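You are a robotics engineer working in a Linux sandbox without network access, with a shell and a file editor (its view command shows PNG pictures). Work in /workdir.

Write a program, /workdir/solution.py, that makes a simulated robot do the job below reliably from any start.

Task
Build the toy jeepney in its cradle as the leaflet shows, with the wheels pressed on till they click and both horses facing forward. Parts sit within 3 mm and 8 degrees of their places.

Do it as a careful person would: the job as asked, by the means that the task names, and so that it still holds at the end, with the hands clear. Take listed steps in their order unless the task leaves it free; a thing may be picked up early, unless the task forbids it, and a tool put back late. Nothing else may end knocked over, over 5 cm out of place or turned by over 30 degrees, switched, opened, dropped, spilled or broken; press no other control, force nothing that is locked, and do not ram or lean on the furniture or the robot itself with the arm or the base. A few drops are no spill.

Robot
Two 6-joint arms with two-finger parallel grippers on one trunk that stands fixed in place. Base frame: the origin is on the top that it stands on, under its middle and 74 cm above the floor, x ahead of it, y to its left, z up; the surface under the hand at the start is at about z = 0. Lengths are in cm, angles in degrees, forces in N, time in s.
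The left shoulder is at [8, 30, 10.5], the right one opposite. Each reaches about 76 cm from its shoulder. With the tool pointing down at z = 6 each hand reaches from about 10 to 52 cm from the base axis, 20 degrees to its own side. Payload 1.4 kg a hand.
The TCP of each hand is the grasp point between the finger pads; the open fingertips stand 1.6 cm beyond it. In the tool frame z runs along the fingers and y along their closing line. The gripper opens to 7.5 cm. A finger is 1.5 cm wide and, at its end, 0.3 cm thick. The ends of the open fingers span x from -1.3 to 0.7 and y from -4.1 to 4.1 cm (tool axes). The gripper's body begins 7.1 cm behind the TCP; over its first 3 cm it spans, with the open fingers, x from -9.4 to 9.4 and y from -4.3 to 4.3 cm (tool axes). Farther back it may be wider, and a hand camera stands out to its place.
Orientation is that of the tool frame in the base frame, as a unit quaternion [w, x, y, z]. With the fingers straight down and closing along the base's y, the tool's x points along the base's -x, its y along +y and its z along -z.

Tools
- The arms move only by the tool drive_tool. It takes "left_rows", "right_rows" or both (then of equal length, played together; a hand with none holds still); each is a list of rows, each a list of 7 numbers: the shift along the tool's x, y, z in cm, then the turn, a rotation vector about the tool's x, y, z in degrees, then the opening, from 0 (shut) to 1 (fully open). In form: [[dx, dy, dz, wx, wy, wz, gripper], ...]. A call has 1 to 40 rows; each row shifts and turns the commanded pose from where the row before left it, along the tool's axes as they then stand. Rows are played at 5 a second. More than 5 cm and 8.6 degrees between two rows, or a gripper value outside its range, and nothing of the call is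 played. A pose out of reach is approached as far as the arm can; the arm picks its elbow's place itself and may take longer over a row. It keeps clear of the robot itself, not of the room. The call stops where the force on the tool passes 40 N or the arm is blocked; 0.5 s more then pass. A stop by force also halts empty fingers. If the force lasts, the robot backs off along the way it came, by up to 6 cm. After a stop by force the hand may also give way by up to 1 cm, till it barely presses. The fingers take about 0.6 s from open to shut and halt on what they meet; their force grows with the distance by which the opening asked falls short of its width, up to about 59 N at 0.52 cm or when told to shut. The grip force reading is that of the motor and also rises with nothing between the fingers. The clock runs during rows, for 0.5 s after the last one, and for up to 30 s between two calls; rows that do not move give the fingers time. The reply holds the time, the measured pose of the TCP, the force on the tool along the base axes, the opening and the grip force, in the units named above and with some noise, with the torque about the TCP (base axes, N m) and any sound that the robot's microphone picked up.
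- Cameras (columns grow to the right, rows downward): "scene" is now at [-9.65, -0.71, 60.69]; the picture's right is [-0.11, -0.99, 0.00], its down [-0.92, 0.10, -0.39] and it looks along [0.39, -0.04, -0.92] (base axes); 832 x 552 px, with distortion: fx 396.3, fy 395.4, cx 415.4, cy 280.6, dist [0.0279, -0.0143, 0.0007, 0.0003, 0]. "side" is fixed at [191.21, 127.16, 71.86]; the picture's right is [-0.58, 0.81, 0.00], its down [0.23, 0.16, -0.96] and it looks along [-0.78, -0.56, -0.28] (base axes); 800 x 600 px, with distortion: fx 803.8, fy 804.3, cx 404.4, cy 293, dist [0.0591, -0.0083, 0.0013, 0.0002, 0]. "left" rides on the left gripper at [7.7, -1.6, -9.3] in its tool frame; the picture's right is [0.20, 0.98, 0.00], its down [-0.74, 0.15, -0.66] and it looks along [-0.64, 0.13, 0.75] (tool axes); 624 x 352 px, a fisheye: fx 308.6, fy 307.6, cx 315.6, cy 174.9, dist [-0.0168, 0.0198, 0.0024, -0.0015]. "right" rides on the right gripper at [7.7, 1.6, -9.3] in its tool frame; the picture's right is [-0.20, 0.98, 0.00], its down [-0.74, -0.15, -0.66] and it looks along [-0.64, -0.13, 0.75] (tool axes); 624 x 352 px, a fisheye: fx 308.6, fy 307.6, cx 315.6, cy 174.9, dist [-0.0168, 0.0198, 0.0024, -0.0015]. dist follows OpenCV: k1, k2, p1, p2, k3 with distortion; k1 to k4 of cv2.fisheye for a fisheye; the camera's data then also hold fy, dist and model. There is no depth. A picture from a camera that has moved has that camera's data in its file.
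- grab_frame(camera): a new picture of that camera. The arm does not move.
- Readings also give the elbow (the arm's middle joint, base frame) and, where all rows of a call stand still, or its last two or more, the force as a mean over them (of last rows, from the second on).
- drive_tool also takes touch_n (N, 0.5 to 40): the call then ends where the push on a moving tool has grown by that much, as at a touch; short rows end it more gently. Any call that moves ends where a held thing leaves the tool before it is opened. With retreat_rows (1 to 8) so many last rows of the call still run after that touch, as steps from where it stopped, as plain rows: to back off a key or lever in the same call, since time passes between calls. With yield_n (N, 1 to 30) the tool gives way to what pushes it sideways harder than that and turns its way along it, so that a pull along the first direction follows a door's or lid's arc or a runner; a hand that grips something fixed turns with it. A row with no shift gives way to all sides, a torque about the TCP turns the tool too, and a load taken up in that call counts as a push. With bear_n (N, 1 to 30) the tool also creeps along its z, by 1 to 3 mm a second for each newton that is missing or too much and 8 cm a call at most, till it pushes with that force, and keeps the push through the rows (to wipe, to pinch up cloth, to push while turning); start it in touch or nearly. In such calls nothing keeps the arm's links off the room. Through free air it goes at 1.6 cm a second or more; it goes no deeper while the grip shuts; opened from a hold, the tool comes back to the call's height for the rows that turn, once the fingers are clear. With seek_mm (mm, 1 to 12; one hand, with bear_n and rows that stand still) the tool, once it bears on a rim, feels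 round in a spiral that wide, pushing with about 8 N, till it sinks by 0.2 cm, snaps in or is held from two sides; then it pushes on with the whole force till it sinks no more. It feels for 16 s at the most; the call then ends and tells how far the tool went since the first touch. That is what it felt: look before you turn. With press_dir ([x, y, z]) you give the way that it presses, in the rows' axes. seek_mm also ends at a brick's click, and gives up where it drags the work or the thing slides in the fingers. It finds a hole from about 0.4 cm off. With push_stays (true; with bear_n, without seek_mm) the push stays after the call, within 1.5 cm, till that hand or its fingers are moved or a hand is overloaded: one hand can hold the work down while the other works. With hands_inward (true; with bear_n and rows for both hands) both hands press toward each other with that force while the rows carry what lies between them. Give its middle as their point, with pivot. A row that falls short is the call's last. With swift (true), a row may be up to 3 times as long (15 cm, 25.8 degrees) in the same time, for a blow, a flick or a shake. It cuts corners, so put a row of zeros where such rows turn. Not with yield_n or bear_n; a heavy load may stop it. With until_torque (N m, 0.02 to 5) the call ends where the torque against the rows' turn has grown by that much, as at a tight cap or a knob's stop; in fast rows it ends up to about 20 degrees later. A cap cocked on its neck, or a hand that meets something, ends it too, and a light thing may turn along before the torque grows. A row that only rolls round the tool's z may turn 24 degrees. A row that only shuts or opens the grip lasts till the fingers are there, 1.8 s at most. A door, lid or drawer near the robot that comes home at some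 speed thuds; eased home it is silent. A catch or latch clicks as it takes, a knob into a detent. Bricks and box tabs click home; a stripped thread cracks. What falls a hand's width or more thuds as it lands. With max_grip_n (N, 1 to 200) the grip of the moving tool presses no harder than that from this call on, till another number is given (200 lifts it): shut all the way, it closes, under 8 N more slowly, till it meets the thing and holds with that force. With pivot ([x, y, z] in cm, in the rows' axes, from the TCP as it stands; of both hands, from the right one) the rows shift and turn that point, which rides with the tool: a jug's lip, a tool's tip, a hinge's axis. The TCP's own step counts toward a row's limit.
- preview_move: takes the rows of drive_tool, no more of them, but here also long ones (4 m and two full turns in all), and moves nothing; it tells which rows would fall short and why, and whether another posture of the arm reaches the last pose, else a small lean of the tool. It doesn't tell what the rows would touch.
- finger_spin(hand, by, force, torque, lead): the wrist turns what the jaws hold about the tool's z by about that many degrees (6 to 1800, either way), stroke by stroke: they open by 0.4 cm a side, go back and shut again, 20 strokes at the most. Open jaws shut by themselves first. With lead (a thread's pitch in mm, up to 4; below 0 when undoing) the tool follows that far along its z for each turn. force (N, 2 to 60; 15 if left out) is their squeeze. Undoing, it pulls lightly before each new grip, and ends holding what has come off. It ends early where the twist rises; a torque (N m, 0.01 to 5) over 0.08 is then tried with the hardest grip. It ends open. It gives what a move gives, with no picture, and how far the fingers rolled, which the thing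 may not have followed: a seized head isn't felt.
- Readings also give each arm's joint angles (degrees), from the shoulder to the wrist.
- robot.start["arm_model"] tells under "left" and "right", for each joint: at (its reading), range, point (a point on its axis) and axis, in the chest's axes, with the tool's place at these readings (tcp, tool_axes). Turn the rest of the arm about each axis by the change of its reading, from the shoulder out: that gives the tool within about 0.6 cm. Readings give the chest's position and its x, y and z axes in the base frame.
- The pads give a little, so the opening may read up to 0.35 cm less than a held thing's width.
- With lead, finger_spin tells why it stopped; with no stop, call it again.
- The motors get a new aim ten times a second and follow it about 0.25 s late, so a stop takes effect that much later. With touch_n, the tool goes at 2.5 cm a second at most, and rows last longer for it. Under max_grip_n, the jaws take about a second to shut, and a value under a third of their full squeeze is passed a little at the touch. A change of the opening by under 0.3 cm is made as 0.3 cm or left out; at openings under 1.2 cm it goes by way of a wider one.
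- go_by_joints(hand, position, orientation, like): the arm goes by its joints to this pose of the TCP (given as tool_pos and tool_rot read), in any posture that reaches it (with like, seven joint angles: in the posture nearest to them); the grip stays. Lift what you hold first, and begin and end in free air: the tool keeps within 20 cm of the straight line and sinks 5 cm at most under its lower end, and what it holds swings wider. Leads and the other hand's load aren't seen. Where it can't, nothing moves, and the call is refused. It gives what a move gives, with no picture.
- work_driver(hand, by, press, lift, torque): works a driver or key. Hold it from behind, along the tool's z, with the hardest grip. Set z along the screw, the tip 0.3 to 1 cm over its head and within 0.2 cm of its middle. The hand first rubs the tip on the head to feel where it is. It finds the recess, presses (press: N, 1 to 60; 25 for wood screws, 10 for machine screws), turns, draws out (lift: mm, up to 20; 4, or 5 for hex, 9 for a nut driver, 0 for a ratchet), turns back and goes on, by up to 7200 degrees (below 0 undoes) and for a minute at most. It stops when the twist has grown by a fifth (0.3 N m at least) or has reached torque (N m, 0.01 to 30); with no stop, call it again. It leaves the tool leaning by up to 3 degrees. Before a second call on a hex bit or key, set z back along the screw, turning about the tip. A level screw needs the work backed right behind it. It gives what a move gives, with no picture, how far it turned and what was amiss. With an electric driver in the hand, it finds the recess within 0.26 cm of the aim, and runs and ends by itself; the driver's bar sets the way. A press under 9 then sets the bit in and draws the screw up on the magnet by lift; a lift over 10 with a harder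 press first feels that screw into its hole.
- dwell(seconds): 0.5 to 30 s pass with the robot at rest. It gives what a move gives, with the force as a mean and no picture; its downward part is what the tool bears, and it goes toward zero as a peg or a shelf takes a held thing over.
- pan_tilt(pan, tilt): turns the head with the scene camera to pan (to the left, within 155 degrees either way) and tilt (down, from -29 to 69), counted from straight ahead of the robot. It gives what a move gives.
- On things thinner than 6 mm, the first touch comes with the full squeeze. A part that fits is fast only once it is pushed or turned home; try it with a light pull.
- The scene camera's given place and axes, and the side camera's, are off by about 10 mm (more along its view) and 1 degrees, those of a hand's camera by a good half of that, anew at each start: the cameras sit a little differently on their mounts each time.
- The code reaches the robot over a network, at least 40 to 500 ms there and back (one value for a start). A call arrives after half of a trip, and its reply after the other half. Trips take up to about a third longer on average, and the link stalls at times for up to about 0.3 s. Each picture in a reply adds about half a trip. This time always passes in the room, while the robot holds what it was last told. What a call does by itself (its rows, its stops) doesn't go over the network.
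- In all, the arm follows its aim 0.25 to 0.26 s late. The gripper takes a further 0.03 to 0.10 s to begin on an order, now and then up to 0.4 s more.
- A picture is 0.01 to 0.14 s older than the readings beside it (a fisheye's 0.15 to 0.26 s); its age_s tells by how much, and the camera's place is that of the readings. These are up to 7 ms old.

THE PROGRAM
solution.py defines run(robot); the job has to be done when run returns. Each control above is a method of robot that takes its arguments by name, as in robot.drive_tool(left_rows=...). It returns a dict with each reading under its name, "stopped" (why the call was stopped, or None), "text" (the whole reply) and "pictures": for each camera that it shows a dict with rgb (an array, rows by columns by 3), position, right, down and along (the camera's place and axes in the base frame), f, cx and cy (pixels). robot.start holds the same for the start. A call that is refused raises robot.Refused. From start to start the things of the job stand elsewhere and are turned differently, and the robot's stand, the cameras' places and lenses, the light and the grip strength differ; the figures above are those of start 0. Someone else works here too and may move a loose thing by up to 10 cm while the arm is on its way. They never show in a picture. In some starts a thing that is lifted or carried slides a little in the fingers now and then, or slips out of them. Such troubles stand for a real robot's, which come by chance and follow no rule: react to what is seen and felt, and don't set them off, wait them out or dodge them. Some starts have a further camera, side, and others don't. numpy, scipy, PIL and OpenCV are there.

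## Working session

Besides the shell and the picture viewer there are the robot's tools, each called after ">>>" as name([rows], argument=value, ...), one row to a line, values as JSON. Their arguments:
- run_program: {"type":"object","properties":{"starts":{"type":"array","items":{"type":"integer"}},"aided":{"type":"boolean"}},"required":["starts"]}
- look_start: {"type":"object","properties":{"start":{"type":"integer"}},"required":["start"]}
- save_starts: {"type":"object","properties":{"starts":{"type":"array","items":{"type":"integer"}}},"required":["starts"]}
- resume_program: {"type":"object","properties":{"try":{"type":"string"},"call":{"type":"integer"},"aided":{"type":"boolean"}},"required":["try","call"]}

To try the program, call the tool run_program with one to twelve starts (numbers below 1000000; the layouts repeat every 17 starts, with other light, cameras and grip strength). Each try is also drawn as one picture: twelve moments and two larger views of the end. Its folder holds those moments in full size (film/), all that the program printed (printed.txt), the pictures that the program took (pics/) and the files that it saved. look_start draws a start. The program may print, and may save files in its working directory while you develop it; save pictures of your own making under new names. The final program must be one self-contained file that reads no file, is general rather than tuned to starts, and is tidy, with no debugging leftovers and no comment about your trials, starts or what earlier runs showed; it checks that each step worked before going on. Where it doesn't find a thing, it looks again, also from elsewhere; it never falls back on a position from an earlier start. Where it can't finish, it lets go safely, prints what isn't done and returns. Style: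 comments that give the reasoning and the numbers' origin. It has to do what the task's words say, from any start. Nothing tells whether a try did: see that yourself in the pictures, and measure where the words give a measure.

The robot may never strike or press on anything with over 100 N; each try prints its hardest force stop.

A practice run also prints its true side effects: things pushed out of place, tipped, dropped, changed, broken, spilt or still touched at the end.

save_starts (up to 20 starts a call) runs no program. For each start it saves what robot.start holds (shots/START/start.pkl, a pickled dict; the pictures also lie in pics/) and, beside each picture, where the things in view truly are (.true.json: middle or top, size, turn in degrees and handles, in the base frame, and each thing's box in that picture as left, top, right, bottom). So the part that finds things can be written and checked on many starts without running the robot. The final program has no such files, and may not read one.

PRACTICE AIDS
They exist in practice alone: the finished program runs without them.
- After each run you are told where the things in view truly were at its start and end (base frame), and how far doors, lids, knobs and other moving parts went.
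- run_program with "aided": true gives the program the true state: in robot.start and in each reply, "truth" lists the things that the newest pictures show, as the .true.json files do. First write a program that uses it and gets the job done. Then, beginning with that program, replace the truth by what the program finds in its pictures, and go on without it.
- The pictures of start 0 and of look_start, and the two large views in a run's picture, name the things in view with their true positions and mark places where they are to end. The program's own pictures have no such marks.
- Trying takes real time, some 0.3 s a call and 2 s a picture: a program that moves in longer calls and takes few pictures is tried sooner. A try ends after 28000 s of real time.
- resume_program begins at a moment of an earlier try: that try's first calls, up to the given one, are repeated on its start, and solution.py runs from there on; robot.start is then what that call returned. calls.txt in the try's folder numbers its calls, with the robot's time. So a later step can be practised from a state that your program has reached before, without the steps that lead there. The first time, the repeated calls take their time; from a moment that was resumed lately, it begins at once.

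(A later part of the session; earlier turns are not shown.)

>>> run_program(starts=[174,183,175,171,176,177,180,181,191,173,179,186], aided=true)

```text
start 174: the program ran to its end; ended at 681 s after 411 calls; force stops 0; side effects: none; picture: runs/020_start174/film.png
truly, at the start (base frame, cm): side panel middle [55.0, 45.1, 3.9], turned -45.0 degrees; toy horse middle [65.0, 36.1, 2.6], turned 45.0 degrees; toy bench middle [54.7, 23.9, 1.1], turned 114.0 degrees; side panel middle [25.9, 4.1, 3.9], turned -27.0 degrees; toy horse middle [37.6, -2.7, 2.6], turned -117.0 degrees; toy bench middle [66.4, 46.4, 1.1], turned 149.0 degrees; windscreen middle [59.6, 30.6, 3.9], turned -45.0 degrees; toy bonnet middle [56.1, 61.3, 2.0], turned 63.0 degrees; toy roof middle [16.4, -8.4, 1.5], turned -51.0 degrees; route sign middle [41.9, 9.8, 1.8], turned -58.0 degrees; toy wheel middle [46.3, 42.5, 3.0], turned -45.0 degrees; toy wheel middle [52.3, 36.5, 3.0], turned -45.0 degrees; toy wheel middle [25.8, 13.2, 3.0], turned 153.0 degrees; toy wheel middle [33.3, 9.3, 3.0], turned 153.0 degrees; parts board middle [31.3, 5.8, 0.8], turned -117.0 degrees; jeepney leaflet middle [59.7, -2.1, 13.3], turned -133.0 degrees
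truly, at the end (base frame, cm): side panel middle [48.7, 20.1, 7.9], turned -44.0 degrees; toy horse middle [36.7, 29.1, 10.0], turned -44.0 degrees; toy bench middle [46.0, 15.0, 5.9], turned 136.0 degrees; side panel middle [43.7, 15.0, 7.9], turned -44.0 degrees; toy horse middle [34.4, 26.8, 10.0], turned -44.0 degrees; toy bench middle [48.7, 17.8, 5.9], turned 136.0 degrees; windscreen middle [40.1, 23.6, 7.9], turned -44.0 degrees; toy bonnet middle [37.0, 26.6, 6.8], turned -45.0 degrees; toy roof middle [45.5, 18.2, 11.9], turned -45.0 degrees; route sign middle [40.5, 23.1, 12.9], turned -45.0 degrees; toy wheel middle [40.4, 30.3, 3.0], turned -44.0 degrees; toy wheel middle [51.9, 19.1, 3.0], turned -44.0 degrees; toy wheel middle [33.3, 23.0, 3.0], turned 136.0 degrees; toy wheel middle [44.8, 11.8, 3.0], turned 136.0 degrees
The jeepney is built.

start 183: the program ran to its end; ended at 915 s after 434 calls; force stops 0; side effects: none; picture: runs/020_start183/film.png
truly, at the start (base frame, cm): side panel middle [50.8, 49.5, 3.9], turned -50.0 degrees; toy horse middle [60.0, 39.5, 2.6], turned 40.0 degrees; toy bench middle [65.9, 28.3, 1.1], turned -46.0 degrees; side panel middle [21.8, 11.1, 3.9], turned -39.0 degrees; toy horse middle [31.8, 2.0, 2.6], turned -129.0 degrees; toy bench middle [73.9, 51.6, 1.1], turned -48.0 degrees; windscreen middle [54.0, 34.6, 3.9], turned -50.0 degrees; toy bonnet middle [61.9, 51.9, 2.0], turned -129.0 degrees; toy roof middle [20.8, -14.3, 1.5], turned -141.0 degrees; route sign middle [25.7, 24.4, 0.4], turned 152.0 degrees; toy wheel middle [41.9, 47.6, 3.0], turned -50.0 degrees; toy wheel middle [47.3, 41.1, 3.0], turned -50.0 degrees; toy wheel middle [23.6, 20.0, 3.0], turned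 141.0 degrees; toy wheel middle [30.1, 14.7, 3.0], turned 141.0 degrees; parts board middle [50.3, 43.8, 0.8], turned -140.0 degrees; jeepney leaflet middle [62.1, -0.9, 13.3], turned -140.0 degrees
truly, at the end (base frame, cm): side panel middle [48.6, 20.0, 7.9], turned -45.0 degrees; toy horse middle [36.7, 29.2, 10.0], turned -45.0 degrees; toy bench middle [48.6, 17.8, 5.9], turned -45.0 degrees; side panel middle [43.6, 15.0, 7.9], turned -45.0 degrees; toy horse middle [34.4, 26.9, 10.0], turned -45.0 degrees; toy bench middle [45.9, 15.0, 5.9], turned -45.0 degrees; windscreen middle [40.1, 23.5, 7.9], turned -45.0 degrees; toy bonnet middle [37.0, 26.7, 6.8], turned -45.0 degrees; toy roof middle [45.6, 18.0, 11.9], turned -45.0 degrees; route sign middle [40.5, 23.0, 12.9], turned 135.0 degrees; toy wheel middle [40.4, 30.3, 3.0], turned -45.0 degrees; toy wheel middle [51.8, 19.1, 3.0], turned 135.0 degrees; toy wheel middle [33.3, 23.1, 3.0], turned 135.0 degrees; toy wheel middle [44.6, 11.8, 3.0], turned 135.0 degrees
The jeepney is built.

start 175: the program ran to its end; ended at 1008 s after 544 calls; force stops 0; side effects: none; picture: runs/020_start175/film.png
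truly, at the start (base frame, cm): side panel middle [51.8, 39.0, 3.9], turned -48.0 degrees; toy horse middle [61.3, 29.4, 2.6], turned 42.0 degrees; toy bench middle [36.6, 60.5, 1.1], turned -164.0 degrees; side panel middle [17.2, 9.4, 3.9], turned -46.0 degrees; toy horse middle [26.1, -0.8, 2.6], turned -136.0 degrees; toy bench middle [68.2, 43.1, 1.1], turned 90.0 degrees; windscreen middle [55.6, 24.3, 3.9], turned -48.0 degrees; toy bonnet middle [76.9, 56.3, 2.0], turned 143.0 degrees; toy roof middle [11.8, -11.7, 1.5], turned 21.0 degrees; route sign middle [20.8, 10.0, 2.1], turned -146.0 degrees; toy wheel middle [43.0, 36.9, 3.0], turned -48.0 degrees; toy wheel middle [48.6, 30.5, 3.0], turned -48.0 degrees; toy wheel middle [20.0, 18.0, 3.0], turned 134.0 degrees; toy wheel middle [25.9, 11.9, 3.0], turned 134.0 degrees; jeepney leaflet middle [61.1, 1.2, 13.3], turned -134.0 degrees; parts board middle [22.9, 9.3, 0.8], turned -136.0 degrees
truly, at the end (base frame, cm): side panel middle [48.8, 20.0, 7.9], turned -45.0 degrees; toy horse middle [36.8, 29.2, 10.0], turned -45.0 degrees; toy bench middle [45.9, 15.1, 5.9], turned 135.0 degrees; side panel middle [43.7, 15.0, 7.9], turned -45.0 degrees; toy horse middle [34.6, 26.9, 10.0], turned -45.0 degrees; toy bench middle [48.7, 17.8, 5.9], turned 135.0 degrees; windscreen middle [40.2, 23.6, 7.9], turned -45.0 degrees; toy bonnet middle [37.1, 26.7, 6.8], turned -45.0 degrees; toy roof middle [45.6, 18.2, 11.9], turned -45.0 degrees; route sign middle [40.6, 23.2, 12.9], turned -45.0 degrees; toy wheel middle [40.6, 30.3, 3.0], turned -45.0 degrees; toy wheel middle [51.9, 19.0, 3.0], turned 135.0 degrees; toy wheel middle [33.4, 23.2, 3.0], turned 135.0 degrees; toy wheel middle [44.7, 11.8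, 3.0], turned 135.0 degrees
The jeepney is built.

start 171: the program ran to its end; ended at 864 s after 421 calls; force stops 0; side effects: none; picture: runs/020_start171/film.png
truly, at the start (base frame, cm): side panel middle [18.8, 52.6, 3.9], turned 5.0 degrees; toy horse middle [32.2, 54.4, 2.6], turned 95.0 degrees; toy bench middle [13.6, 68.1, 1.1], turned -70.0 degrees; side panel middle [24.0, 11.0, 3.9], turned -3.0 degrees; toy horse middle [37.4, 9.6, 2.6], turned -93.0 degrees; toy bench middle [23.0, 74.3, 1.1], turned -66.0 degrees; windscreen middle [32.8, 46.7, 3.9], turned 5.0 degrees; toy bonnet middle [38.5, 79.7, 2.0], turned 34.0 degrees; toy roof middle [43.7, -4.7, 1.5], turned 92.0 degrees; route sign middle [36.9, 26.4, 1.3], turned 100.0 degrees; toy wheel middle [15.2, 44.2, 3.0], turned 5.0 degrees; toy wheel middle [23.7, 45.0, 3.0], turned 5.0 degrees; toy wheel middle [20.1, 19.2, 3.0], turned 177.0 degrees; toy wheel middle [28.6, 18.8, 3.0], turned 177.0 degrees; jeepney chassis middle [31.1, 35.0, 3.8], turned 0.0 degrees; jeepney leaflet middle [60.1, 36.3, 13.3], turned -92.0 degrees
truly, at the end (base frame, cm): side panel middle [35.3, 38.6, 7.9], turned 0.0 degrees; toy horse middle [32.2, 54.4, 2.6], turned 95.0 degrees; toy bench middle [36.8, 33.1, 5.9], turned -180.0 degrees; side panel middle [35.3, 31.5, 7.9], turned 0.0 degrees; toy horse middle [37.5, 9.6, 2.6], turned -93.0 degrees; toy bench middle [36.7, 37.0, 5.9], turned -179.0 degrees; windscreen middle [26.7, 34.9, 7.9], turned 1.0 degrees; toy bonnet middle [22.3, 34.9, 6.8], turned 0.0 degrees; toy roof middle [31.7, -10.5, 1.5], turned 0.0 degrees; route sign middle [18.3, -8.4, 1.3], turned 1.0 degrees; toy wheel middle [22.1, 40.0, 3.0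], turned 1.0 degrees; toy wheel middle [38.1, 40.2, 3.0], turned 1.0 degrees; toy wheel middle [22.2, 29.8, 3.0], turned -179.0 degrees; toy wheel middle [38.2, 30.0, 3.0], turned -179.0 degrees; jeepney leaflet middle [60.1, 36.3, 13.3], turned -92.0 degrees; parts board middle [23.2, 48.9, 0.8], turned -85.0 degrees
time up

start 176: the program ran to its end; ended at 779 s after 415 calls; force stops 0; side effects: none; picture: runs/020_start176/film.png
truly, at the start (base frame, cm): side panel middle [43.6, 33.1, 3.9], turned -30.0 degrees; toy horse middle [55.6, 27.0, 2.6], turned 60.0 degrees; toy bench middle [70.7, 27.1, 1.1], turned 8.0 degrees; side panel middle [12.2, 10.8, 3.9], turned -57.0 degrees; toy horse middle [19.0, -0.9, 2.6], turned -147.0 degrees; toy bench middle [55.1, 49.6, 1.1], turned 39.0 degrees; windscreen middle [51.8, 20.3, 3.9], turned -30.0 degrees; toy bonnet middle [33.5, 50.9, 2.0], turned -78.0 degrees; toy roof middle [4.2, -12.1, 1.5], turned -141.0 degrees; route sign middle [56.6, 9.2, 1.3], turned 118.0 degrees; toy wheel middle [35.9, 28.3, 3.0], turned -30.0 degrees; toy wheel middle [43.2, 24.1, 3.0], turned -30.0 degrees; toy wheel middle [16.6, 18.8, 3.0], turned 123.0 degrees; toy wheel middle [21.2, 11.6, 3.0], turned 123.0 degrees; parts board middle [45.0, 27.6, 0.8], turned -120.0 degrees; jeepney chassis middle [36.1, 13.4, 3.8], turned -45.0 degrees
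truly, at the end (base frame, cm): side panel middle [41.7, 13.0, 7.9], turned -45.0 degrees; toy horse middle [29.6, 22.1, 10.0], turned -45.0 degrees; toy bench middle [41.6, 10.7, 5.9], turned -45.0 degrees; side panel middle [36.7, 7.9, 7.9], turned -44.0 degrees; toy horse middle [27.4, 19.7, 10.0], turned -45.0 degrees; toy bench middle [38.9, 8.0, 5.9], turned -45.0 degrees; windscreen middle [33.1, 16.5, 7.9], turned -45.0 degrees; toy bonnet middle [29.9, 19.5, 6.8], turned -45.0 degrees; toy roof middle [38.6, 11.1, 11.9], turned -45.0 degrees; route sign middle [33.5, 16.1, 12.9], turned 135.0 degrees; toy wheel middle [33.4, 23.2, 3.0], turned -45.0 degrees; toy wheel middle [44.8, 12.0, 3.0], turned -45.0 degrees; toy wheel middle [26.3, 16.0, 3.0], turned 135.0 degrees; toy wheel middle [37.7, 4.8, 3.0], turned 135.0 degrees; jeepney leaflet middle [51.3, -13.5, 13.3], turned -135.0 degrees
The jeepney is built.

start 177: the program ran to its end; ended at 724 s after 421 calls; force stops 0; side effects: none; picture: runs/020_start177/film.png
truly, at the start (base frame, cm): side panel middle [27.9, 53.2, 3.9], turned 5.0 degrees; toy horse middle [41.3, 55.0, 2.6], turned 95.0 degrees; toy bench middle [42.6, 38.1, 1.1], turned 162.0 degrees; side panel middle [22.6, -1.5, 3.9], turned 11.0 degrees; toy horse middle [36.0, 0.5, 2.6], turned -79.0 degrees; toy bench middle [52.6, 59.4, 1.1], turned 69.0 degrees; windscreen middle [41.9, 47.3, 3.9], turned 5.0 degrees; toy bonnet middle [9.0, 59.0, 2.0], turned -122.0 degrees; toy roof middle [43.2, -21.1, 1.5], turned 62.0 degrees; route sign middle [38.0, 15.6, 1.3], turned 64.0 degrees; toy wheel middle [24.3, 44.9, 3.0], turned 5.0 degrees; toy wheel middle [32.8, 45.6, 3.0], turned 5.0 degrees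; toy wheel middle [16.9, 5.5, 3.0], turned -169.0 degrees; toy wheel middle [25.2, 7.2, 3.0], turned -169.0 degrees; parts board middle [32.2, 49.5, 0.8], turned -85.0 degrees; parts board middle [25.8, 3.2, 0.8], turned -79.0 degrees
truly, at the end (base frame, cm): side panel middle [40.2, 28.6, 7.9], turned 0.0 degrees; toy horse middle [25.3, 26.5, 10.0], turned -1.0 degrees; toy bench middle [41.7, 23.1, 5.9], turned -180.0 degrees; side panel middle [40.2, 21.5, 7.9], turned 0.0 degrees; toy horse middle [25.3, 23.4, 10.0], turned 0.0 degrees; toy bench middle [41.8, 27.0, 5.9], turned 0.0 degrees; windscreen middle [31.7, 25.0, 7.9], turned 1.0 degrees; toy bonnet middle [27.3, 24.9, 6.8], turned 0.0 degrees; toy roof middle [39.3, 25.1, 11.9], turned 0.0 degrees; route sign middle [32.2, 25.1, 12.9], turned 1.0 degrees; toy wheel middle [27.1, 30.1, 3.0], turned 0.0 degrees; toy wheel middle [43.1, 30.1, 3.0], turned 0.0 degrees; toy wheel middle [27.2, 19.9, 3.0], turned -180.0 degrees; toy wheel middle [43.2, 20.0, 3.0], turned -180.0 degrees
The jeepney is built.

start 180: the program ran to its end; ended at 1351 s after 529 calls; force stops 0; side effects: none; picture: runs/020_start180/film.png
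truly, at the start (base frame, cm): side panel middle [30.2, 57.5, 3.9], turned -3.0 degrees; toy horse middle [43.7, 57.4, 2.6], turned 87.0 degrees; toy bench middle [37.7, 67.3, 1.1], turned -3.0 degrees; side panel middle [29.9, 10.3, 3.9], turned -1.0 degrees; toy horse middle [43.4, 9.2, 2.6], turned -91.0 degrees; toy bench middle [40.1, 75.7, 1.1], turned 96.0 degrees; windscreen middle [43.3, 49.7, 3.9], turned -3.0 degrees; toy bonnet middle [21.1, 73.2, 2.0], turned 113.0 degrees; toy roof middle [21.6, -5.1, 1.5], turned 132.0 degrees; route sign middle [37.4, 26.5, 1.3], turned -147.0 degrees; toy wheel middle [25.5, 49.7, 3.0], turned -3.0 degrees; toy wheel middle [33.9, 49.3, 3.0], turned -3.0 degrees; toy wheel middle [25.8, 18.4, 3.0], turned 178.0 degrees; toy wheel middle [34.3, 18.2, 3.0], turned 178.0 degrees; parts board middle [34.0, 53.3, 0.8], turned -93.0 degrees; jeepney chassis middle [31.1, 35.0, 3.8], turned 0.0 degrees
truly, at the end (base frame, cm): side panel middle [35.2, 38.6, 7.9], turned 1.0 degrees; toy horse middle [43.8, 57.4, 2.6], turned 87.0 degrees; toy bench middle [36.8, 33.1, 5.9], turned 1.0 degrees; side panel middle [35.3, 31.5, 7.9], turned 1.0 degrees; toy horse middle [43.4, 9.2, 2.6], turned -91.0 degrees; toy bench middle [36.8, 37.0, 5.9], turned 1.0 degrees; windscreen middle [26.8, 35.0, 7.9], turned 1.0 degrees; toy bonnet middle [22.4, 34.9, 6.8], turned 0.0 degrees; toy roof middle [34.4, 35.1, 11.9], turned 1.0 degrees; route sign middle [37.5, 28.7, 0.4], turned -143.0 degrees; toy wheel middle [22.2, 40.0, 3.0], turned 1.0 degrees; toy wheel middle [38.2, 40.2, 3.0], turned 1.0 degrees; toy wheel middle [22.3, 29.8, 3.0], turned -179.0 degrees; toy wheel middle [38.3, 30.0, 3.0], turned -179.0 degrees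; parts board middle [34.0, 14.2, 0.8], turned -91.0 degrees
time up

start 181: the program ran to its end; ended at 718 s after 438 calls; force stops 0; side effects: none; picture: runs/020_start181/film.png
truly, at the start (base frame, cm): side panel middle [52.7, 36.3, 3.9], turned -44.0 degrees; toy horse middle [63.0, 27.5, 2.6], turned 46.0 degrees; toy bench middle [62.9, 42.3, 1.1], turned -86.0 degrees; side panel middle [17.0, 8.8, 3.9], turned -61.0 degrees; toy horse middle [23.0, -3.3, 2.6], turned -151.0 degrees; toy bench middle [67.7, 56.8, 1.1], turned 67.0 degrees; windscreen middle [57.7, 21.9, 3.9], turned -44.0 degrees; toy bonnet middle [55.8, 63.9, 2.0], turned 151.0 degrees; toy roof middle [18.0, -18.6, 1.5], turned -102.0 degrees; route sign middle [36.5, -4.6, 1.3], turned 117.0 degrees; toy wheel middle [44.1, 33.4, 3.0], turned -44.0 degrees; toy wheel middle [50.3, 27.6, 3.0], turned -44.0 degrees; toy wheel middle [21.9, 16.4, 3.0], turned 119.0 degrees; toy wheel middle [26.1, 9.0, 3.0], turned 119.0 degrees; jeepney leaflet middle [59.4, -4.1, 13.3], turned -134.0 degrees; parts board middle [22.5, 7.3, 0.8], turned -151.0 degrees
truly, at the end (base frame, cm): side panel middle [45.2, 16.5, 7.9], turned -44.0 degrees; toy horse middle [33.3, 25.5, 10.0], turned -45.0 degrees; toy bench middle [42.5, 11.5, 5.9], turned -45.0 degrees; side panel middle [40.2, 11.4, 7.9], turned -45.0 degrees; toy horse middle [31.0, 23.2, 10.0], turned -45.0 degrees; toy bench middle [45.1, 14.3, 5.9], turned -45.0 degrees; windscreen middle [36.6, 20.0, 7.9], turned -45.0 degrees; toy bonnet middle [33.5, 23.0, 6.8], turned -45.0 degrees; toy roof middle [42.0, 14.6, 11.9], turned -45.0 degrees; route sign middle [37.0, 19.7, 12.9], turned 136.0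 degrees; toy wheel middle [36.9, 26.8, 3.0], turned -45.0 degrees; toy wheel middle [48.3, 15.5, 3.0], turned -45.0 degrees; toy wheel middle [29.8, 19.5, 3.0], turned 135.0 degrees; toy wheel middle [41.2, 8.3, 3.0], turned 135.0 degrees; jeepney leaflet middle [59.4, -4.1, 13.3], turned -134.0 degrees
The jeepney is built.

start 191: the program ran to its end; ended at 773 s after 450 calls; force stops 0; side effects: none; picture: runs/020_start191/film.png
truly, at the start (base frame, cm): side panel middle [55.0, 45.1, 3.9], turned -45.0 degrees; toy horse middle [65.0, 36.1, 2.6], turned 45.0 degrees; toy bench middle [54.7, 23.9, 1.1], turned 114.0 degrees; side panel middle [25.9, 4.1, 3.9], turned -27.0 degrees; toy horse middle [37.6, -2.7, 2.6], turned -117.0 degrees; toy bench middle [66.4, 46.4, 1.1], turned 149.0 degrees; windscreen middle [59.6, 30.6, 3.9], turned -45.0 degrees; toy bonnet middle [56.1, 61.3, 2.0], turned 63.0 degrees; toy roof middle [16.4, -8.4, 1.5], turned -51.0 degrees; route sign middle [41.9, 9.8, 1.8], turned -58.0 degrees; toy wheel middle [46.3, 42.5, 3.0], turned -45.0 degrees; toy wheel middle [52.3, 36.5, 3.0], turned -45.0 degrees; toy wheel middle [25.8, 13.2, 3.0], turned 153.0 degrees; toy wheel middle [33.3, 9.3, 3.0], turned 153.0 degrees; parts board middle [31.3, 5.8, 0.8], turned -117.0 degrees; jeepney leaflet middle [59.7, -2.1, 13.3], turned -133.0 degrees
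truly, at the end (base frame, cm): side panel middle [48.7, 20.1, 7.9], turned -45.0 degrees; toy horse middle [36.7, 29.1, 10.0], turned -45.0 degrees; toy bench middle [45.9, 15.1, 5.9], turned 135.0 degrees; side panel middle [43.7, 15.0, 7.9], turned -45.0 degrees; toy horse middle [34.5, 26.8, 10.0], turned -45.0 degrees; toy bench middle [48.6, 17.8, 5.9], turned 135.0 degrees; windscreen middle [40.2, 23.6, 7.9], turned -45.0 degrees; toy bonnet middle [37.0, 26.6, 6.8], turned -45.0 degrees; toy roof middle [45.6, 18.2, 11.9], turned -45.0 degrees; route sign middle [40.5, 23.2, 12.9], turned -45.0 degrees; toy wheel middle [40.5, 30.3, 3.0], turned -45.0 degrees; toy wheel middle [51.9, 19.1, 3.0], turned -45.0 degrees; toy wheel middle [33.3, 23.1, 3.0], turned 135.0 degrees; toy wheel middle [44.7, 11.8, 3.0], turned 135.0 degrees
The jeepney is built.

start 173: the program ran to its end; ended at 1016 s after 553 calls; force stops 0; side effects: none; picture: runs/020_start173/film.png
truly, at the start (base frame, cm): side panel middle [58.2, 33.5, 3.9], turned -55.0 degrees; toy horse middle [66.6, 22.9, 2.6], turned 35.0 degrees; toy bench middle [79.4, 28.9, 1.1], turned -64.0 degrees; side panel middle [24.1, 1.7, 3.9], turned -45.0 degrees; toy horse middle [33.2, -8.3, 2.6], turned -135.0 degrees; toy bench middle [79.2, 47.6, 1.1], turned 165.0 degrees; windscreen middle [60.3, 18.4, 3.9], turned -55.0 degrees; toy bonnet middle [42.8, 55.9, 2.0], turned -21.0 degrees; toy roof middle [26.3, -17.3, 1.5], turned 121.0 degrees; route sign middle [33.5, 28.8, 1.3], turned -151.0 degrees; toy wheel middle [49.2, 32.3, 3.0], turned -55.0 degrees; toy wheel middle [54.1, 25.4, 3.0], turned -55.0 degrees; toy wheel middle [26.8, 10.4, 3.0], turned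 135.0 degrees; toy wheel middle [32.8, 4.4, 3.0], turned 135.0 degrees; jeepney chassis middle [46.7, 16.9, 3.8], turned -45.0 degrees; parts board middle [57.3, 27.9, 0.8], turned -145.0 degrees
truly, at the end (base frame, cm): side panel middle [52.2, 16.5, 7.9], turned -45.0 degrees; toy horse middle [40.4, 25.8, 10.0], turned -45.0 degrees; toy bench middle [49.4, 11.6, 5.9], turned -45.0 degrees; side panel middle [47.2, 11.5, 7.9], turned -45.0 degrees; toy horse middle [38.1, 23.5, 10.0], turned -45.0 degrees; toy bench middle [52.2, 14.2, 5.9], turned 135.0 degrees; windscreen middle [43.6, 20.0, 7.9], turned -45.0 degrees; toy bonnet middle [40.6, 23.2, 6.8], turned -45.0 degrees; toy roof middle [49.0, 14.7, 11.9], turned -45.0 degrees; route sign middle [44.1, 19.8, 12.9], turned -45.0 degrees; toy wheel middle [44.1, 26.8, 3.0], turned -45.0 degrees; toy wheel middle [55.4, 15.5, 3.0], turned 135.0 degrees; toy wheel middle [36.9, 19.7, 3.0], turned 135.0 degrees; toy wheel middle [48.2, 8.3, 3.0], turned -45.0 degrees
The jeepney is built.

start 179: the program ran to its end; ended at 740 s after 442 calls; force stops 0; side effects: none; picture: runs/020_start179/film.png
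truly, at the start (base frame, cm): side panel middle [53.4, 43.2, 3.9], turned -45.0 degrees; toy horse middle [63.5, 34.2, 2.6], turned 45.0 degrees; toy bench middle [61.0, 49.3, 1.1], turned -24.0 degrees; side panel middle [25.4, 7.4, 3.9], turned -26.0 degrees; toy horse middle [37.2, 0.7, 2.6], turned -116.0 degrees; toy bench middle [54.1, 21.7, 1.1], turned -42.0 degrees; windscreen middle [58.1, 28.7, 3.9], turned -45.0 degrees; toy bonnet middle [76.1, 41.0, 2.0], turned 29.0 degrees; toy roof middle [20.1, -15.9, 1.5], turned 46.0 degrees; route sign middle [15.5, 1.8, 1.3], turned 7.0 degrees; toy wheel middle [44.7, 40.5, 3.0], turned -45.0 degrees; toy wheel middle [50.8, 34.6, 3.0], turned -45.0 degrees; toy wheel middle [25.1, 16.4, 3.0], turned 154.0 degrees; toy wheel middle [32.7, 12.7, 3.0], turned 154.0 degrees; parts board middle [30.8, 9.2, 0.8], turned -116.0 degrees; jeepney leaflet middle [63.1, -1.8, 13.3], turned -137.0 degrees
truly, at the end (base frame, cm): side panel middle [48.8, 20.0, 7.9], turned -44.0 degrees; toy horse middle [36.7, 29.1, 10.0], turned -45.0 degrees; toy bench middle [46.0, 15.0, 5.9], turned -44.0 degrees; side panel middle [43.8, 14.9, 7.9], turned -44.0 degrees; toy horse middle [34.5, 26.8, 10.0], turned -45.0 degrees; toy bench middle [48.7, 17.8, 5.9], turned -44.0 degrees; windscreen middle [40.2, 23.4, 7.9], turned -44.0 degrees; toy bonnet middle [37.0, 26.6, 6.8], turned -45.0 degrees; toy roof middle [45.8, 17.9, 11.9], turned -44.0 degrees; route sign middle [40.7, 22.9, 12.9], turned 136.0 degrees; toy wheel middle [40.4, 30.3, 3.0], turned -44.0 degrees; toy wheel middle [51.9, 19.1, 3.0], turned -44.0 degrees; toy wheel middle [33.3, 23.0, 3.0], turned 136.0 degrees; toy wheel middle [44.8, 11.8,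 3.0], turned 136.0 degrees
The jeepney is built.

start 186: the program ran to its end; ended at 924 s after 544 calls; force stops 0; side effects: none; picture: runs/020_start186/film.png
truly, at the start (base frame, cm): side panel middle [56.3, 33.2, 3.9], turned -50.0 degrees; toy horse middle [65.5, 23.3, 2.6], turned 40.0 degrees; toy bench middle [61.4, 42.3, 1.1], turned 113.0 degrees; side panel middle [14.6, 5.5, 3.9], turned -29.0 degrees; toy horse middle [26.1, -1.7, 2.6], turned -119.0 degrees; toy bench middle [80.7, 30.8, 1.1], turned 3.0 degrees; windscreen middle [59.7, 18.3, 3.9], turned -50.0 degrees; toy bonnet middle [68.6, 51.9, 2.0], turned 37.0 degrees; toy roof middle [24.4, -22.9, 1.5], turned 77.0 degrees; route sign middle [60.6, 8.7, 1.3], turned -35.0 degrees; toy wheel middle [47.4, 31.3, 3.0], turned -50.0 degrees; toy wheel middle [52.9, 24.8, 3.0], turned -50.0 degrees; toy wheel middle [14.8, 14.6, 3.0], turned 151.0 degrees; toy wheel middle [22.2, 10.5, 3.0], turned 151.0 degrees; jeepney chassis middle [43.2, 13.4, 3.8], turned -45.0 degrees; parts board middle [55.8, 27.5, 0.8], turned -140.0 degrees
truly, at the end (base frame, cm): side panel middle [48.7, 13.0, 7.9], turned -45.0 degrees; toy horse middle [36.6, 21.9, 10.0], turned -45.0 degrees; toy bench middle [45.9, 8.0, 5.9], turned 135.0 degrees; side panel middle [43.6, 7.9, 7.9], turned -45.0 degrees; toy horse middle [34.4, 19.7, 10.0], turned -45.0 degrees; toy bench middle [48.6, 10.7, 5.9], turned -45.0 degrees; windscreen middle [40.1, 16.5, 7.9], turned -45.0 degrees; toy bonnet middle [36.9, 19.5, 6.8], turned -45.0 degrees; toy roof middle [45.5, 11.1, 11.9], turned -45.0 degrees; route sign middle [40.4, 16.1, 12.9], turned -45.0 degrees; toy wheel middle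 [40.4, 23.2, 3.0], turned -45.0 degrees; toy wheel middle [51.8, 12.0, 3.0], turned 135.0 degrees; toy wheel middle [33.3, 16.0, 3.0], turned 135.0 degrees; toy wheel middle [44.7, 4.8, 3.0], turned -45.0 degrees
The jeepney is built.
```

```bash
cd /workdir; cat ev.sh; cat seg.sh; bash ev.sh 020_start171 | cut -c1-200 | tail -n 60
```

```text
grep -E "MOVE|SETBACK|CHECKP|   drag|NOWAY|stopped in|END|Error|WRONG|m    board |   early" $(ls -d runs/*$1)/log.txt | sed -E 's/ +/ /g; s/grip (-?[0-9.]+ ){3}\|/g/; s/CHECKPOINT/CK/; s/ call.*//; s/ [0-9.]+ [0-9.]+m / /; s/ g [-0-9. ]*skew/ sk/; s/ sk -?0 -?0 -?0//; s/MOVE //; s/SETBACK/!/; s/ cost//; s/ left / L /; s/ right / R /; s/ to / >/' | awk '/^CK/{printf "[%s]",$2; next}{printf "%s;", substr($0,1,90)}END{print ""}'
# seg.sh RUN from to : condensed log
awk -v a=$2 -v b=$3 '$1+0>=a && $1+0<=b' $(ls -d runs/*$1)/log.txt | grep -v -E "   fit|corners" | sed -E 's/ +/ /g; s/ [0-9.]+ [0-9.]+m / /; s/in hand.*//; s/stops so far.*//; s/ w [0-9.]+//; s/look (.*)\|\|/look/' | cut -c1-${4:-130}
[0] 23 wheel L 9.0 >table; 42 wheel L 0.5 >chassis;[1] 63 wheel L 0.9 >chassis;[2] 87 wheel L 0.5 >chassis;[3] 106 sign L 5.0 >table; 125 wheel L 0.9 >chassis;[4] 145 bench L 0.3 >chassis;[5] 165 benc
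```

```bash
cd /workdir && bash ev.sh 020_start180 | cut -c1-200 | tail -n 60
```

```text
[0] 62 wheel L 0.5 >chassis;[1] 80 wheel L 0.9 >chassis;[2] 101 wheel L 0.5 >chassis;[3] 120 wheel L 0.9 >chassis;[4] 147 ! there is no way >bring the bench to its place; 151 bench L 1.2 >chassis;[5] 
```

```bash
cd /workdir && bash ev.sh 020_start171 | fold -w 220 | head -n 20; echo; bash ev.sh 020_start180 | fold -w 220 | head -n 20; for r in 174 183 175 176 177 181 191 173 179 186; do echo -n "$r: "; grep -E "SETBACK" runs/020_start$r/log.txt | sed -E 's/ +/ /g' | cut -c1-110 | tr '\n' ';'; tail -n 1 runs/020_start$r/log.txt | cut -c1-80; done
```

```text
[0] 23 wheel L 9.0 >table; 42 wheel L 0.5 >chassis;[1] 63 wheel L 0.9 >chassis;[2] 87 wheel L 0.5 >chassis;[3] 106 sign L 5.0 >table; 125 wheel L 0.9 >chassis;[4] 145 bench L 0.3 >chassis;[5] 165 bench L 0.7 >chassis;[6]
 185 windscreen L 0.2 >chassis; 191 board 0.04 ;[7] 205 bonnet L 8.3 >table; 227 bonnet L 1.2 >chassis;[8] 249 early sign 0.00 0.00; 249 early horse 0.04 0.04; 249 early horse 0.04 0.04; 249 panel L 0.1 >chassis;[9] 268 
panel L 0.1 >chassis; 293 ! the panel does not sit right; 293 panel L 0.6 >chassis;[10] 322 roof L 4.6 sk 0 -0 20 >chassis; 351 ! the roof does not sit right; 351 roof L 0.7 >chassis; 354 ! the roof has been moved; 354 r
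oof L 6.2 >chassis; 362 ! the roof does not lie R on the walls; 369 WRONG windscreen; 369 roof L 5.6 sk 0 149 -0 >table; 379 windscreen L 1.8 >chassis; 387 ! the fingers did not close on the windscreen; 421 ! the windscr
een was not found;END real 3025.7475242614746 cpu 152.884061682;

[0] 62 wheel L 0.5 >chassis;[1] 80 wheel L 0.9 >chassis;[2] 101 wheel L 0.5 >chassis;[3] 120 wheel L 0.9 >chassis;[4] 147 ! there is no way >bring the bench to its place; 151 bench L 1.2 >chassis;[5] 171 bench L 4.3 sk 8
 0 -3 >chassis;[6] 189 windscreen L 0.6 >chassis; 195 board 0.35 ;[7] 207 bonnet L 3.5 >chassis;[8] 380 early horse 0.20 0.20; 380 early horse 0.32 0.32; 380 panel L 0.1 >chassis;[9] 401 panel L 0.1 >chassis;[10] 430 roo
f R 5.2 >table; 450 roof L 0.2 >chassis;[11] 529 ! the sign was not found;END real 3738.9514496326447 cpu 279.063882471;
174: END real 2589.0892457962036 cpu 111.90607646
183: END real 3097.313393354416 cpu 191.950069906
175:  163 305.8 21.2m SETBACK the bench sits in the fingers otherwise than planned; 409 755.1 45.3m SETBACK the roof does not sit right; 418 768.6 46.0m SETBACK the roof does not lie right on the walls;END real 3362.950068950653 cpu 157.390841465
176:  302 572.9 37.2m SETBACK the sign has been moved; 302 572.9 37.2m SETBACK there is no way to bring the sign to its place;END real 2848.1143913269043 cpu 128.278808033
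177: END real 2651.817346572876 cpu 118.001041526
181:  114 177.9 11.6m SETBACK the bench sits in the fingers otherwise than planned;END real 2714.23690366745 cpu 130.123784032
191: END real 2836.764513731003 cpu 130.018782371
173:  70 157.6 9.6m SETBACK out of reach;END real 3392.557492017746 cpu 218.605173788
179:  268 441.0 29.8m SETBACK the panel does not sit right; 322 533.8 34.8m SETBACK the roof is not where it was;END real 2720.563402891159 cpu 134.284342197
186:  115 185.6 12.9m SETBACK the bench sits in the fingers otherwise than planned;END real 3280.8664972782135 cpu 160.33207386
```

```bash
cd /workdir && bash seg.sh 020_start171 318 392 170
```

```text
 318 look true 4.1 -3.6 7.9 yaw 0 err -0.02 -0.02 -0.03
 318 LEFT panel -0.07 -0.06 0.00 | -0.3 0.1 0.0
 319 l rows 5 lag -0.14 0.02 0.54 | -0.1 -0.1 -0.8 F -2 -1 -4 
 320 look true 4.2 3.5 7.9 yaw 0 err -0.02 0.07 -0.22
 320 LEFT panel -0.04 -0.02 -0.19 | -1.1 0.1 -0.0
 321 l rows 8 lag -0.02 0.19 0.43 | -0.1 -0.3 0.2 F 1 2 2 
 322 look true 4.2 3.5 7.9 yaw 0 err -0.02 0.02 -0.07
 322 LEFT panel -0.03 -0.04 -0.03 | -0.7 -0.2 -0.1
 322 MOVE roof left cost 4.6 grip 1.20 0.00 3.05 | 0.0 180.0 0.0 skew 0 -0 20 to chassis
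 323 l rows 13 lag -0.42 1.37 0.44 | -3.4 -0.7 -0.8 F -6 4 -3 
 324 look true 11.9 -39.9 1.5 yaw 91 err 0.44 0.01 -0.14
 325 l rows 3 lag -0.37 0.80 0.21 | -2.2 -0.7 -0.1 F -0 1 -2 
 326 l rows 2 lag -0.35 0.62 -0.10 | -2.2 -0.8 0.0 F 6 -4 -0 
 327 l rows 3 lag 0.18 -0.97 -0.20 | 2.0 0.4 0.4 F 7 -5 0 
 328 look true 11.9 -39.9 1.5 yaw 91 err 0.44 0.02 -0.14
 329 l rows 3 lag 0.32 -1.58 -0.15 | 3.5 0.9 0.8 F -2 1 -2 
 330 l rows 2 lag 0.27 -1.59 0.03 | 3.3 0.9 0.8 F -9 6 -3 
 331 l rows 5 lag 0.26 -1.77 0.23 | 3.6 0.7 0.9 F 7 -4 6 
 332 l rows 2 lag 0.23 -1.69 0.13 | 3.1 0.7 0.9 F -5 4 0 
 332 gripped 3.95 of 3.86 off -0.01 0.14 -0.08 | 0.1 0.3 -0.1
 333 l rows 4 lag 0.38 -1.61 0.03 | 3.0 0.9 0.7 F -4 3 -2 
 334 look true 11.4 -39.8 2.8 yaw 71 err 0.40 -0.02 -0.08
 335 l rows 18 lag 0.01 0.05 -0.02 | 0.0 0.2 0.1 F 1 -1 1 
 336 look true 3.4 -0.1 14.7 yaw 0 err -0.05 -0.01 -0.07
 337 l rows 4 lag 0.05 0.08 -0.05 | -0.0 0.2 0.2 F 4 0 1 
 338 look true 3.4 -0.1 13.0 yaw 0 err -0.04 -0.01 -0.08
 338 hover 0.04 -0.07 1.07 | -0.1 -0.1 0.1 
 339 l rows 8 lag -0.27 0.16 0.17 | -0.2 -0.9 0.2 F -0 0 3 
 339 peck -0.39 -0.06 0.37 | -0.1 1.1 -0.1 aim 0.00 0.00 0.00 
 340 l rows 4 lag -0.54 0.21 0.28 | -0.1 -1.2 -0.2 F 2 -0 6 
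 340 seated -0.28 -0.02 0.15 | 0.1 0.3 -0.4 
 341 l rows 3 lag -0.76 0.16 0.42 | -0.2 -1.5 -0.2 F -2 -1 8 
 341 seated -0.24 0.06 0.10 | -0.1 0.3 -0.0 
 342 l rows 3 lag -0.86 0.11 0.35 | -0.3 -1.9 -0.2 F -4 -1 5 
 343 l rows 2 lag -0.92 0.16 0.28 | -0.2 -2.2 -0.2 F -2 -0 4 
 344 l rows 2 lag -0.94 0.14 0.21 | -0.2 -2.5 -0.2 F -5 -1 2 
 344 seated -0.02 0.02 0.15 | 0.0 0.3 -0.0 
 345 l rows 7 lag 0.15 -0.05 0.03 | 0.1 0.3 -0.3 F -3 -0 -2 
 346 look true 3.3 -0.1 12.2 yaw 0 err 0.03 0.03 -0.09
 346 LEFT roof -0.05 -0.02 0.26 | 0.3 2.1 0.3
 347 l rows 13 lag -0.09 -0.05 -0.03 | 0.0 -0.4 -0.4 F 1 -0 2 
 348 look true 3.3 -0.1 12.2 yaw 0 err 0.05 0.04 -0.07
 348 LEFT roof -0.02 -0.02 0.28 | 0.1 2.0 0.4
 349 l rows 16 lag 0.16 0.25 -0.03 | -0.0 0.2 0.2 F 3 -3 -4 
 350 r rows 27 lag -0.06 -0.20 0.06 | 0.2 0.2 -0.3 F -1 -5 -2 
 351 look true 3.3 -0.1 12.2 yaw 0 err -3.76 -0.28 0.43
 351 LEFT roof -3.83 -0.37 0.77 | -0.9 1.7 6.1
 351 SETBACK the roof does not sit right
 351 MOVE roof left cost 0.7 grip -1.60 0.00 2.96 | 0.0 160.0 0.0 skew 0 0 0 to chassis
 352 r rows 27 lag 0.29 0.08 -0.25 | -0.2 -0.0 0.6 F 2 -3 2 
 353 l rows 20 lag 0.03 -0.01 0.02 | 0.3 -0.4 0.6 F 1 0 2 
 354 look true 3.3 -0.1 12.2 yaw 0 err 0.02 -0.13 0.07
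 354 SETBACK the roof has been moved
 354 MOVE roof left cost 6.2 grip 0.76 0.00 2.88 | 0.0 150.0 0.0 skew 0 0 0 to chassis
 355 l rows 5 lag 0.03 0.05 0.06 | 0.2 -0.2 0.2 F -0 0 1 
 356 look true 3.3 -0.1 12.2 yaw 0 err 0.09 -0.10 -0.03
 357 l rows 4 lag -0.02 -0.00 0.13 | -0.3 0.1 -0.1 F -1 1 2 
 358 look true 3.3 -0.1 12.2 yaw 0 err 0.10 -0.09 -0.06
 359 l rows 5 lag 0.16 0.09 0.12 | -0.3 0.6 -0.4 F -2 1 4 
 360 l rows 2 lag 0.25 0.06 0.05 | -0.5 0.6 -0.2 F -2 0 3 
 360 gripped 3.95 of 3.86 off -0.28 -0.07 0.09 | 0.2 -0.5 0.1
 361 l rows 4 lag -0.08 0.11 -0.11 | -0.3 0.0 -0.0 F -2 -0 -2 
 362 look true 3.4 -0.2 13.3 yaw -1 err -0.02 -0.12 0.05
 362 SETBACK the roof does not lie right on the walls
 363 l rows 21 lag -0.13 0.14 -0.03 | -0.0 -0.1 -0.4 F -1 1 2 
 364 r rows 22 lag 0.21 0.06 0.30 | -0.6 0.0 0.5 F -1 -4 -0 
 365 look true -4.4 -0.0 7.9 yaw 0 err -2.65 -0.59 -0.78
 365 LEFT windscreen -2.34 -1.08 -0.68 | -8.7 -5.9 -2.0
 366 r rows 8 lag -0.08 0.05 0.15 | -0.3 -0.0 -0.6 F -2 -6 -0 
 367 look true -4.4 -0.0 7.9 yaw 0 err -2.55 -0.32 -0.70
 367 LEFT windscreen -2.24 -0.80 -0.61 | -8.4 -6.1 -2.4
 368 r rows 23 lag 0.08 -0.23 -0.09 | 0.4 0.2 -0.2 F 1 3 0 
 369 look true -4.4 -0.0 7.9 yaw 0 err -2.66 -0.54 -0.90
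 369 LEFT windscreen -2.35 -1.04 -0.80 | -8.8 -6.1 -2.5
 369 WRONG windscreen
 369 MOVE roof left cost 5.6 grip 0.82 -0.00 2.92 | 0.0 149.2 -0.0 skew 0 149 -0 to table
 370 r rows 27 lag 0.21 0.18 -0.11 | 0.0 0.1 0.4 F -1 1 -3 
 371 l rows 33 lag -0.11 0.02 0.25 | 0.1 -0.6 -0.2 F 0 -1 1 
 372 look true -0.5 -45.5 3.8 yaw -1 err 0.71 0.05 -0.04
 373 l rows 4 lag -0.26 0.03 -0.05 | 0.1 -0.7 -0.3 F 2 -6 0 
 374 l rows 3 lag -0.17 0.02 0.00 | 0.1 -0.6 -0.2 F 3 -4 -1 
 374 seated 0.05 0.01 0.53 | -0.1 -0.1 0.0 
 375 l rows 3 lag -0.18 0.03 0.07 | -0.0 -0.5 -0.2 F 2 -3 0 
 375 seated -0.04 -0.00 0.25 | -0.1 -0.1 -0.1 
 376 l rows 3 lag -0.10 0.02 0.19 | -0.1 -0.4 -0.3 F 2 -7 4 
 376 seated 0.02 0.02 0.05 | -0.1 -0.1 -0.1 
 377 l rows 3 lag 0.05 0.03 0.37 | -0.2 -0.0 -0.1 F -4 8 4 
 377 seated 0.05 -0.01 -0.05 | -0.1 -0.4 0.1 
 378 l rows 8 lag -0.26 0.01 -0.17 | -0.0 -0.4 -0.4 F 2 -2 -1 
 379 look true -0.2 -45.5 1.5 yaw -1 err 0.63 -0.10 -0.08
 379 LEFT roof -0.04 -0.10 0.05 | 0.2 0.4 -0.1
 379 MOVE windscreen left cost 1.8 grip 0.00 -2.40 5.90 | -127.3 127.3 0.0 skew 0 0 0 to chassis
 380 l rows 18 lag -0.07 -0.05 0.09 | -0.0 0.1 0.1 F 1 -0 2 
 381 look true -4.4 -0.0 7.9 yaw 0 err -2.63 -0.52 -0.91
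 382 l rows 4 lag 0.01 -0.06 -0.00 | 0.1 0.2 -0.3 F -0 0 0 
 383 look true -4.4 -0.0 7.9 yaw 0 err -2.61 -0.54 -0.92
 384 l rows 5 lag 0.00 0.02 -0.03 | 0.2 0.0 -0.5 F -1 -1 0 
 385 l rows 2 lag 0.02 -0.01 -0.02 | 0.3 -0.2 -0.1 F -0 -0 1 
 385 gripped 0.0 of 0.66 off 0.02 -0.06 0.02 | -0.1 0.5 -0.0
 386 l rows 8 lag 0.01 0.21 -0.10 | 0.2 -0.4 0.1 F -0 -3 -2 
 387 look true -4.4 -0.0 7.9 yaw 0 err -2.61 -0.54 -0.92
 387 SETBACK the fingers did not close on the windscreen
 388 l rows 7 lag -0.17 -0.09 -0.08 | 0.2 -0.6 -0.5 F -0 2 1 
 389 look true 0.0 -0.0 3.8 yaw 0 err -0.00 0.00 -0.99
 390 l rows 21 lag 0.32 -0.04 -0.04 | -0.1 0.1 0.0 F -0 -1 -1 
 391 look true -4.4 -0.0 7.9 yaw 0 err 0.56 6.11 -6.86
 392 l rows 10 lag 0.10 -0.04 -0.13 | -0.4 0.3 0.1 F 2 1 3 
```

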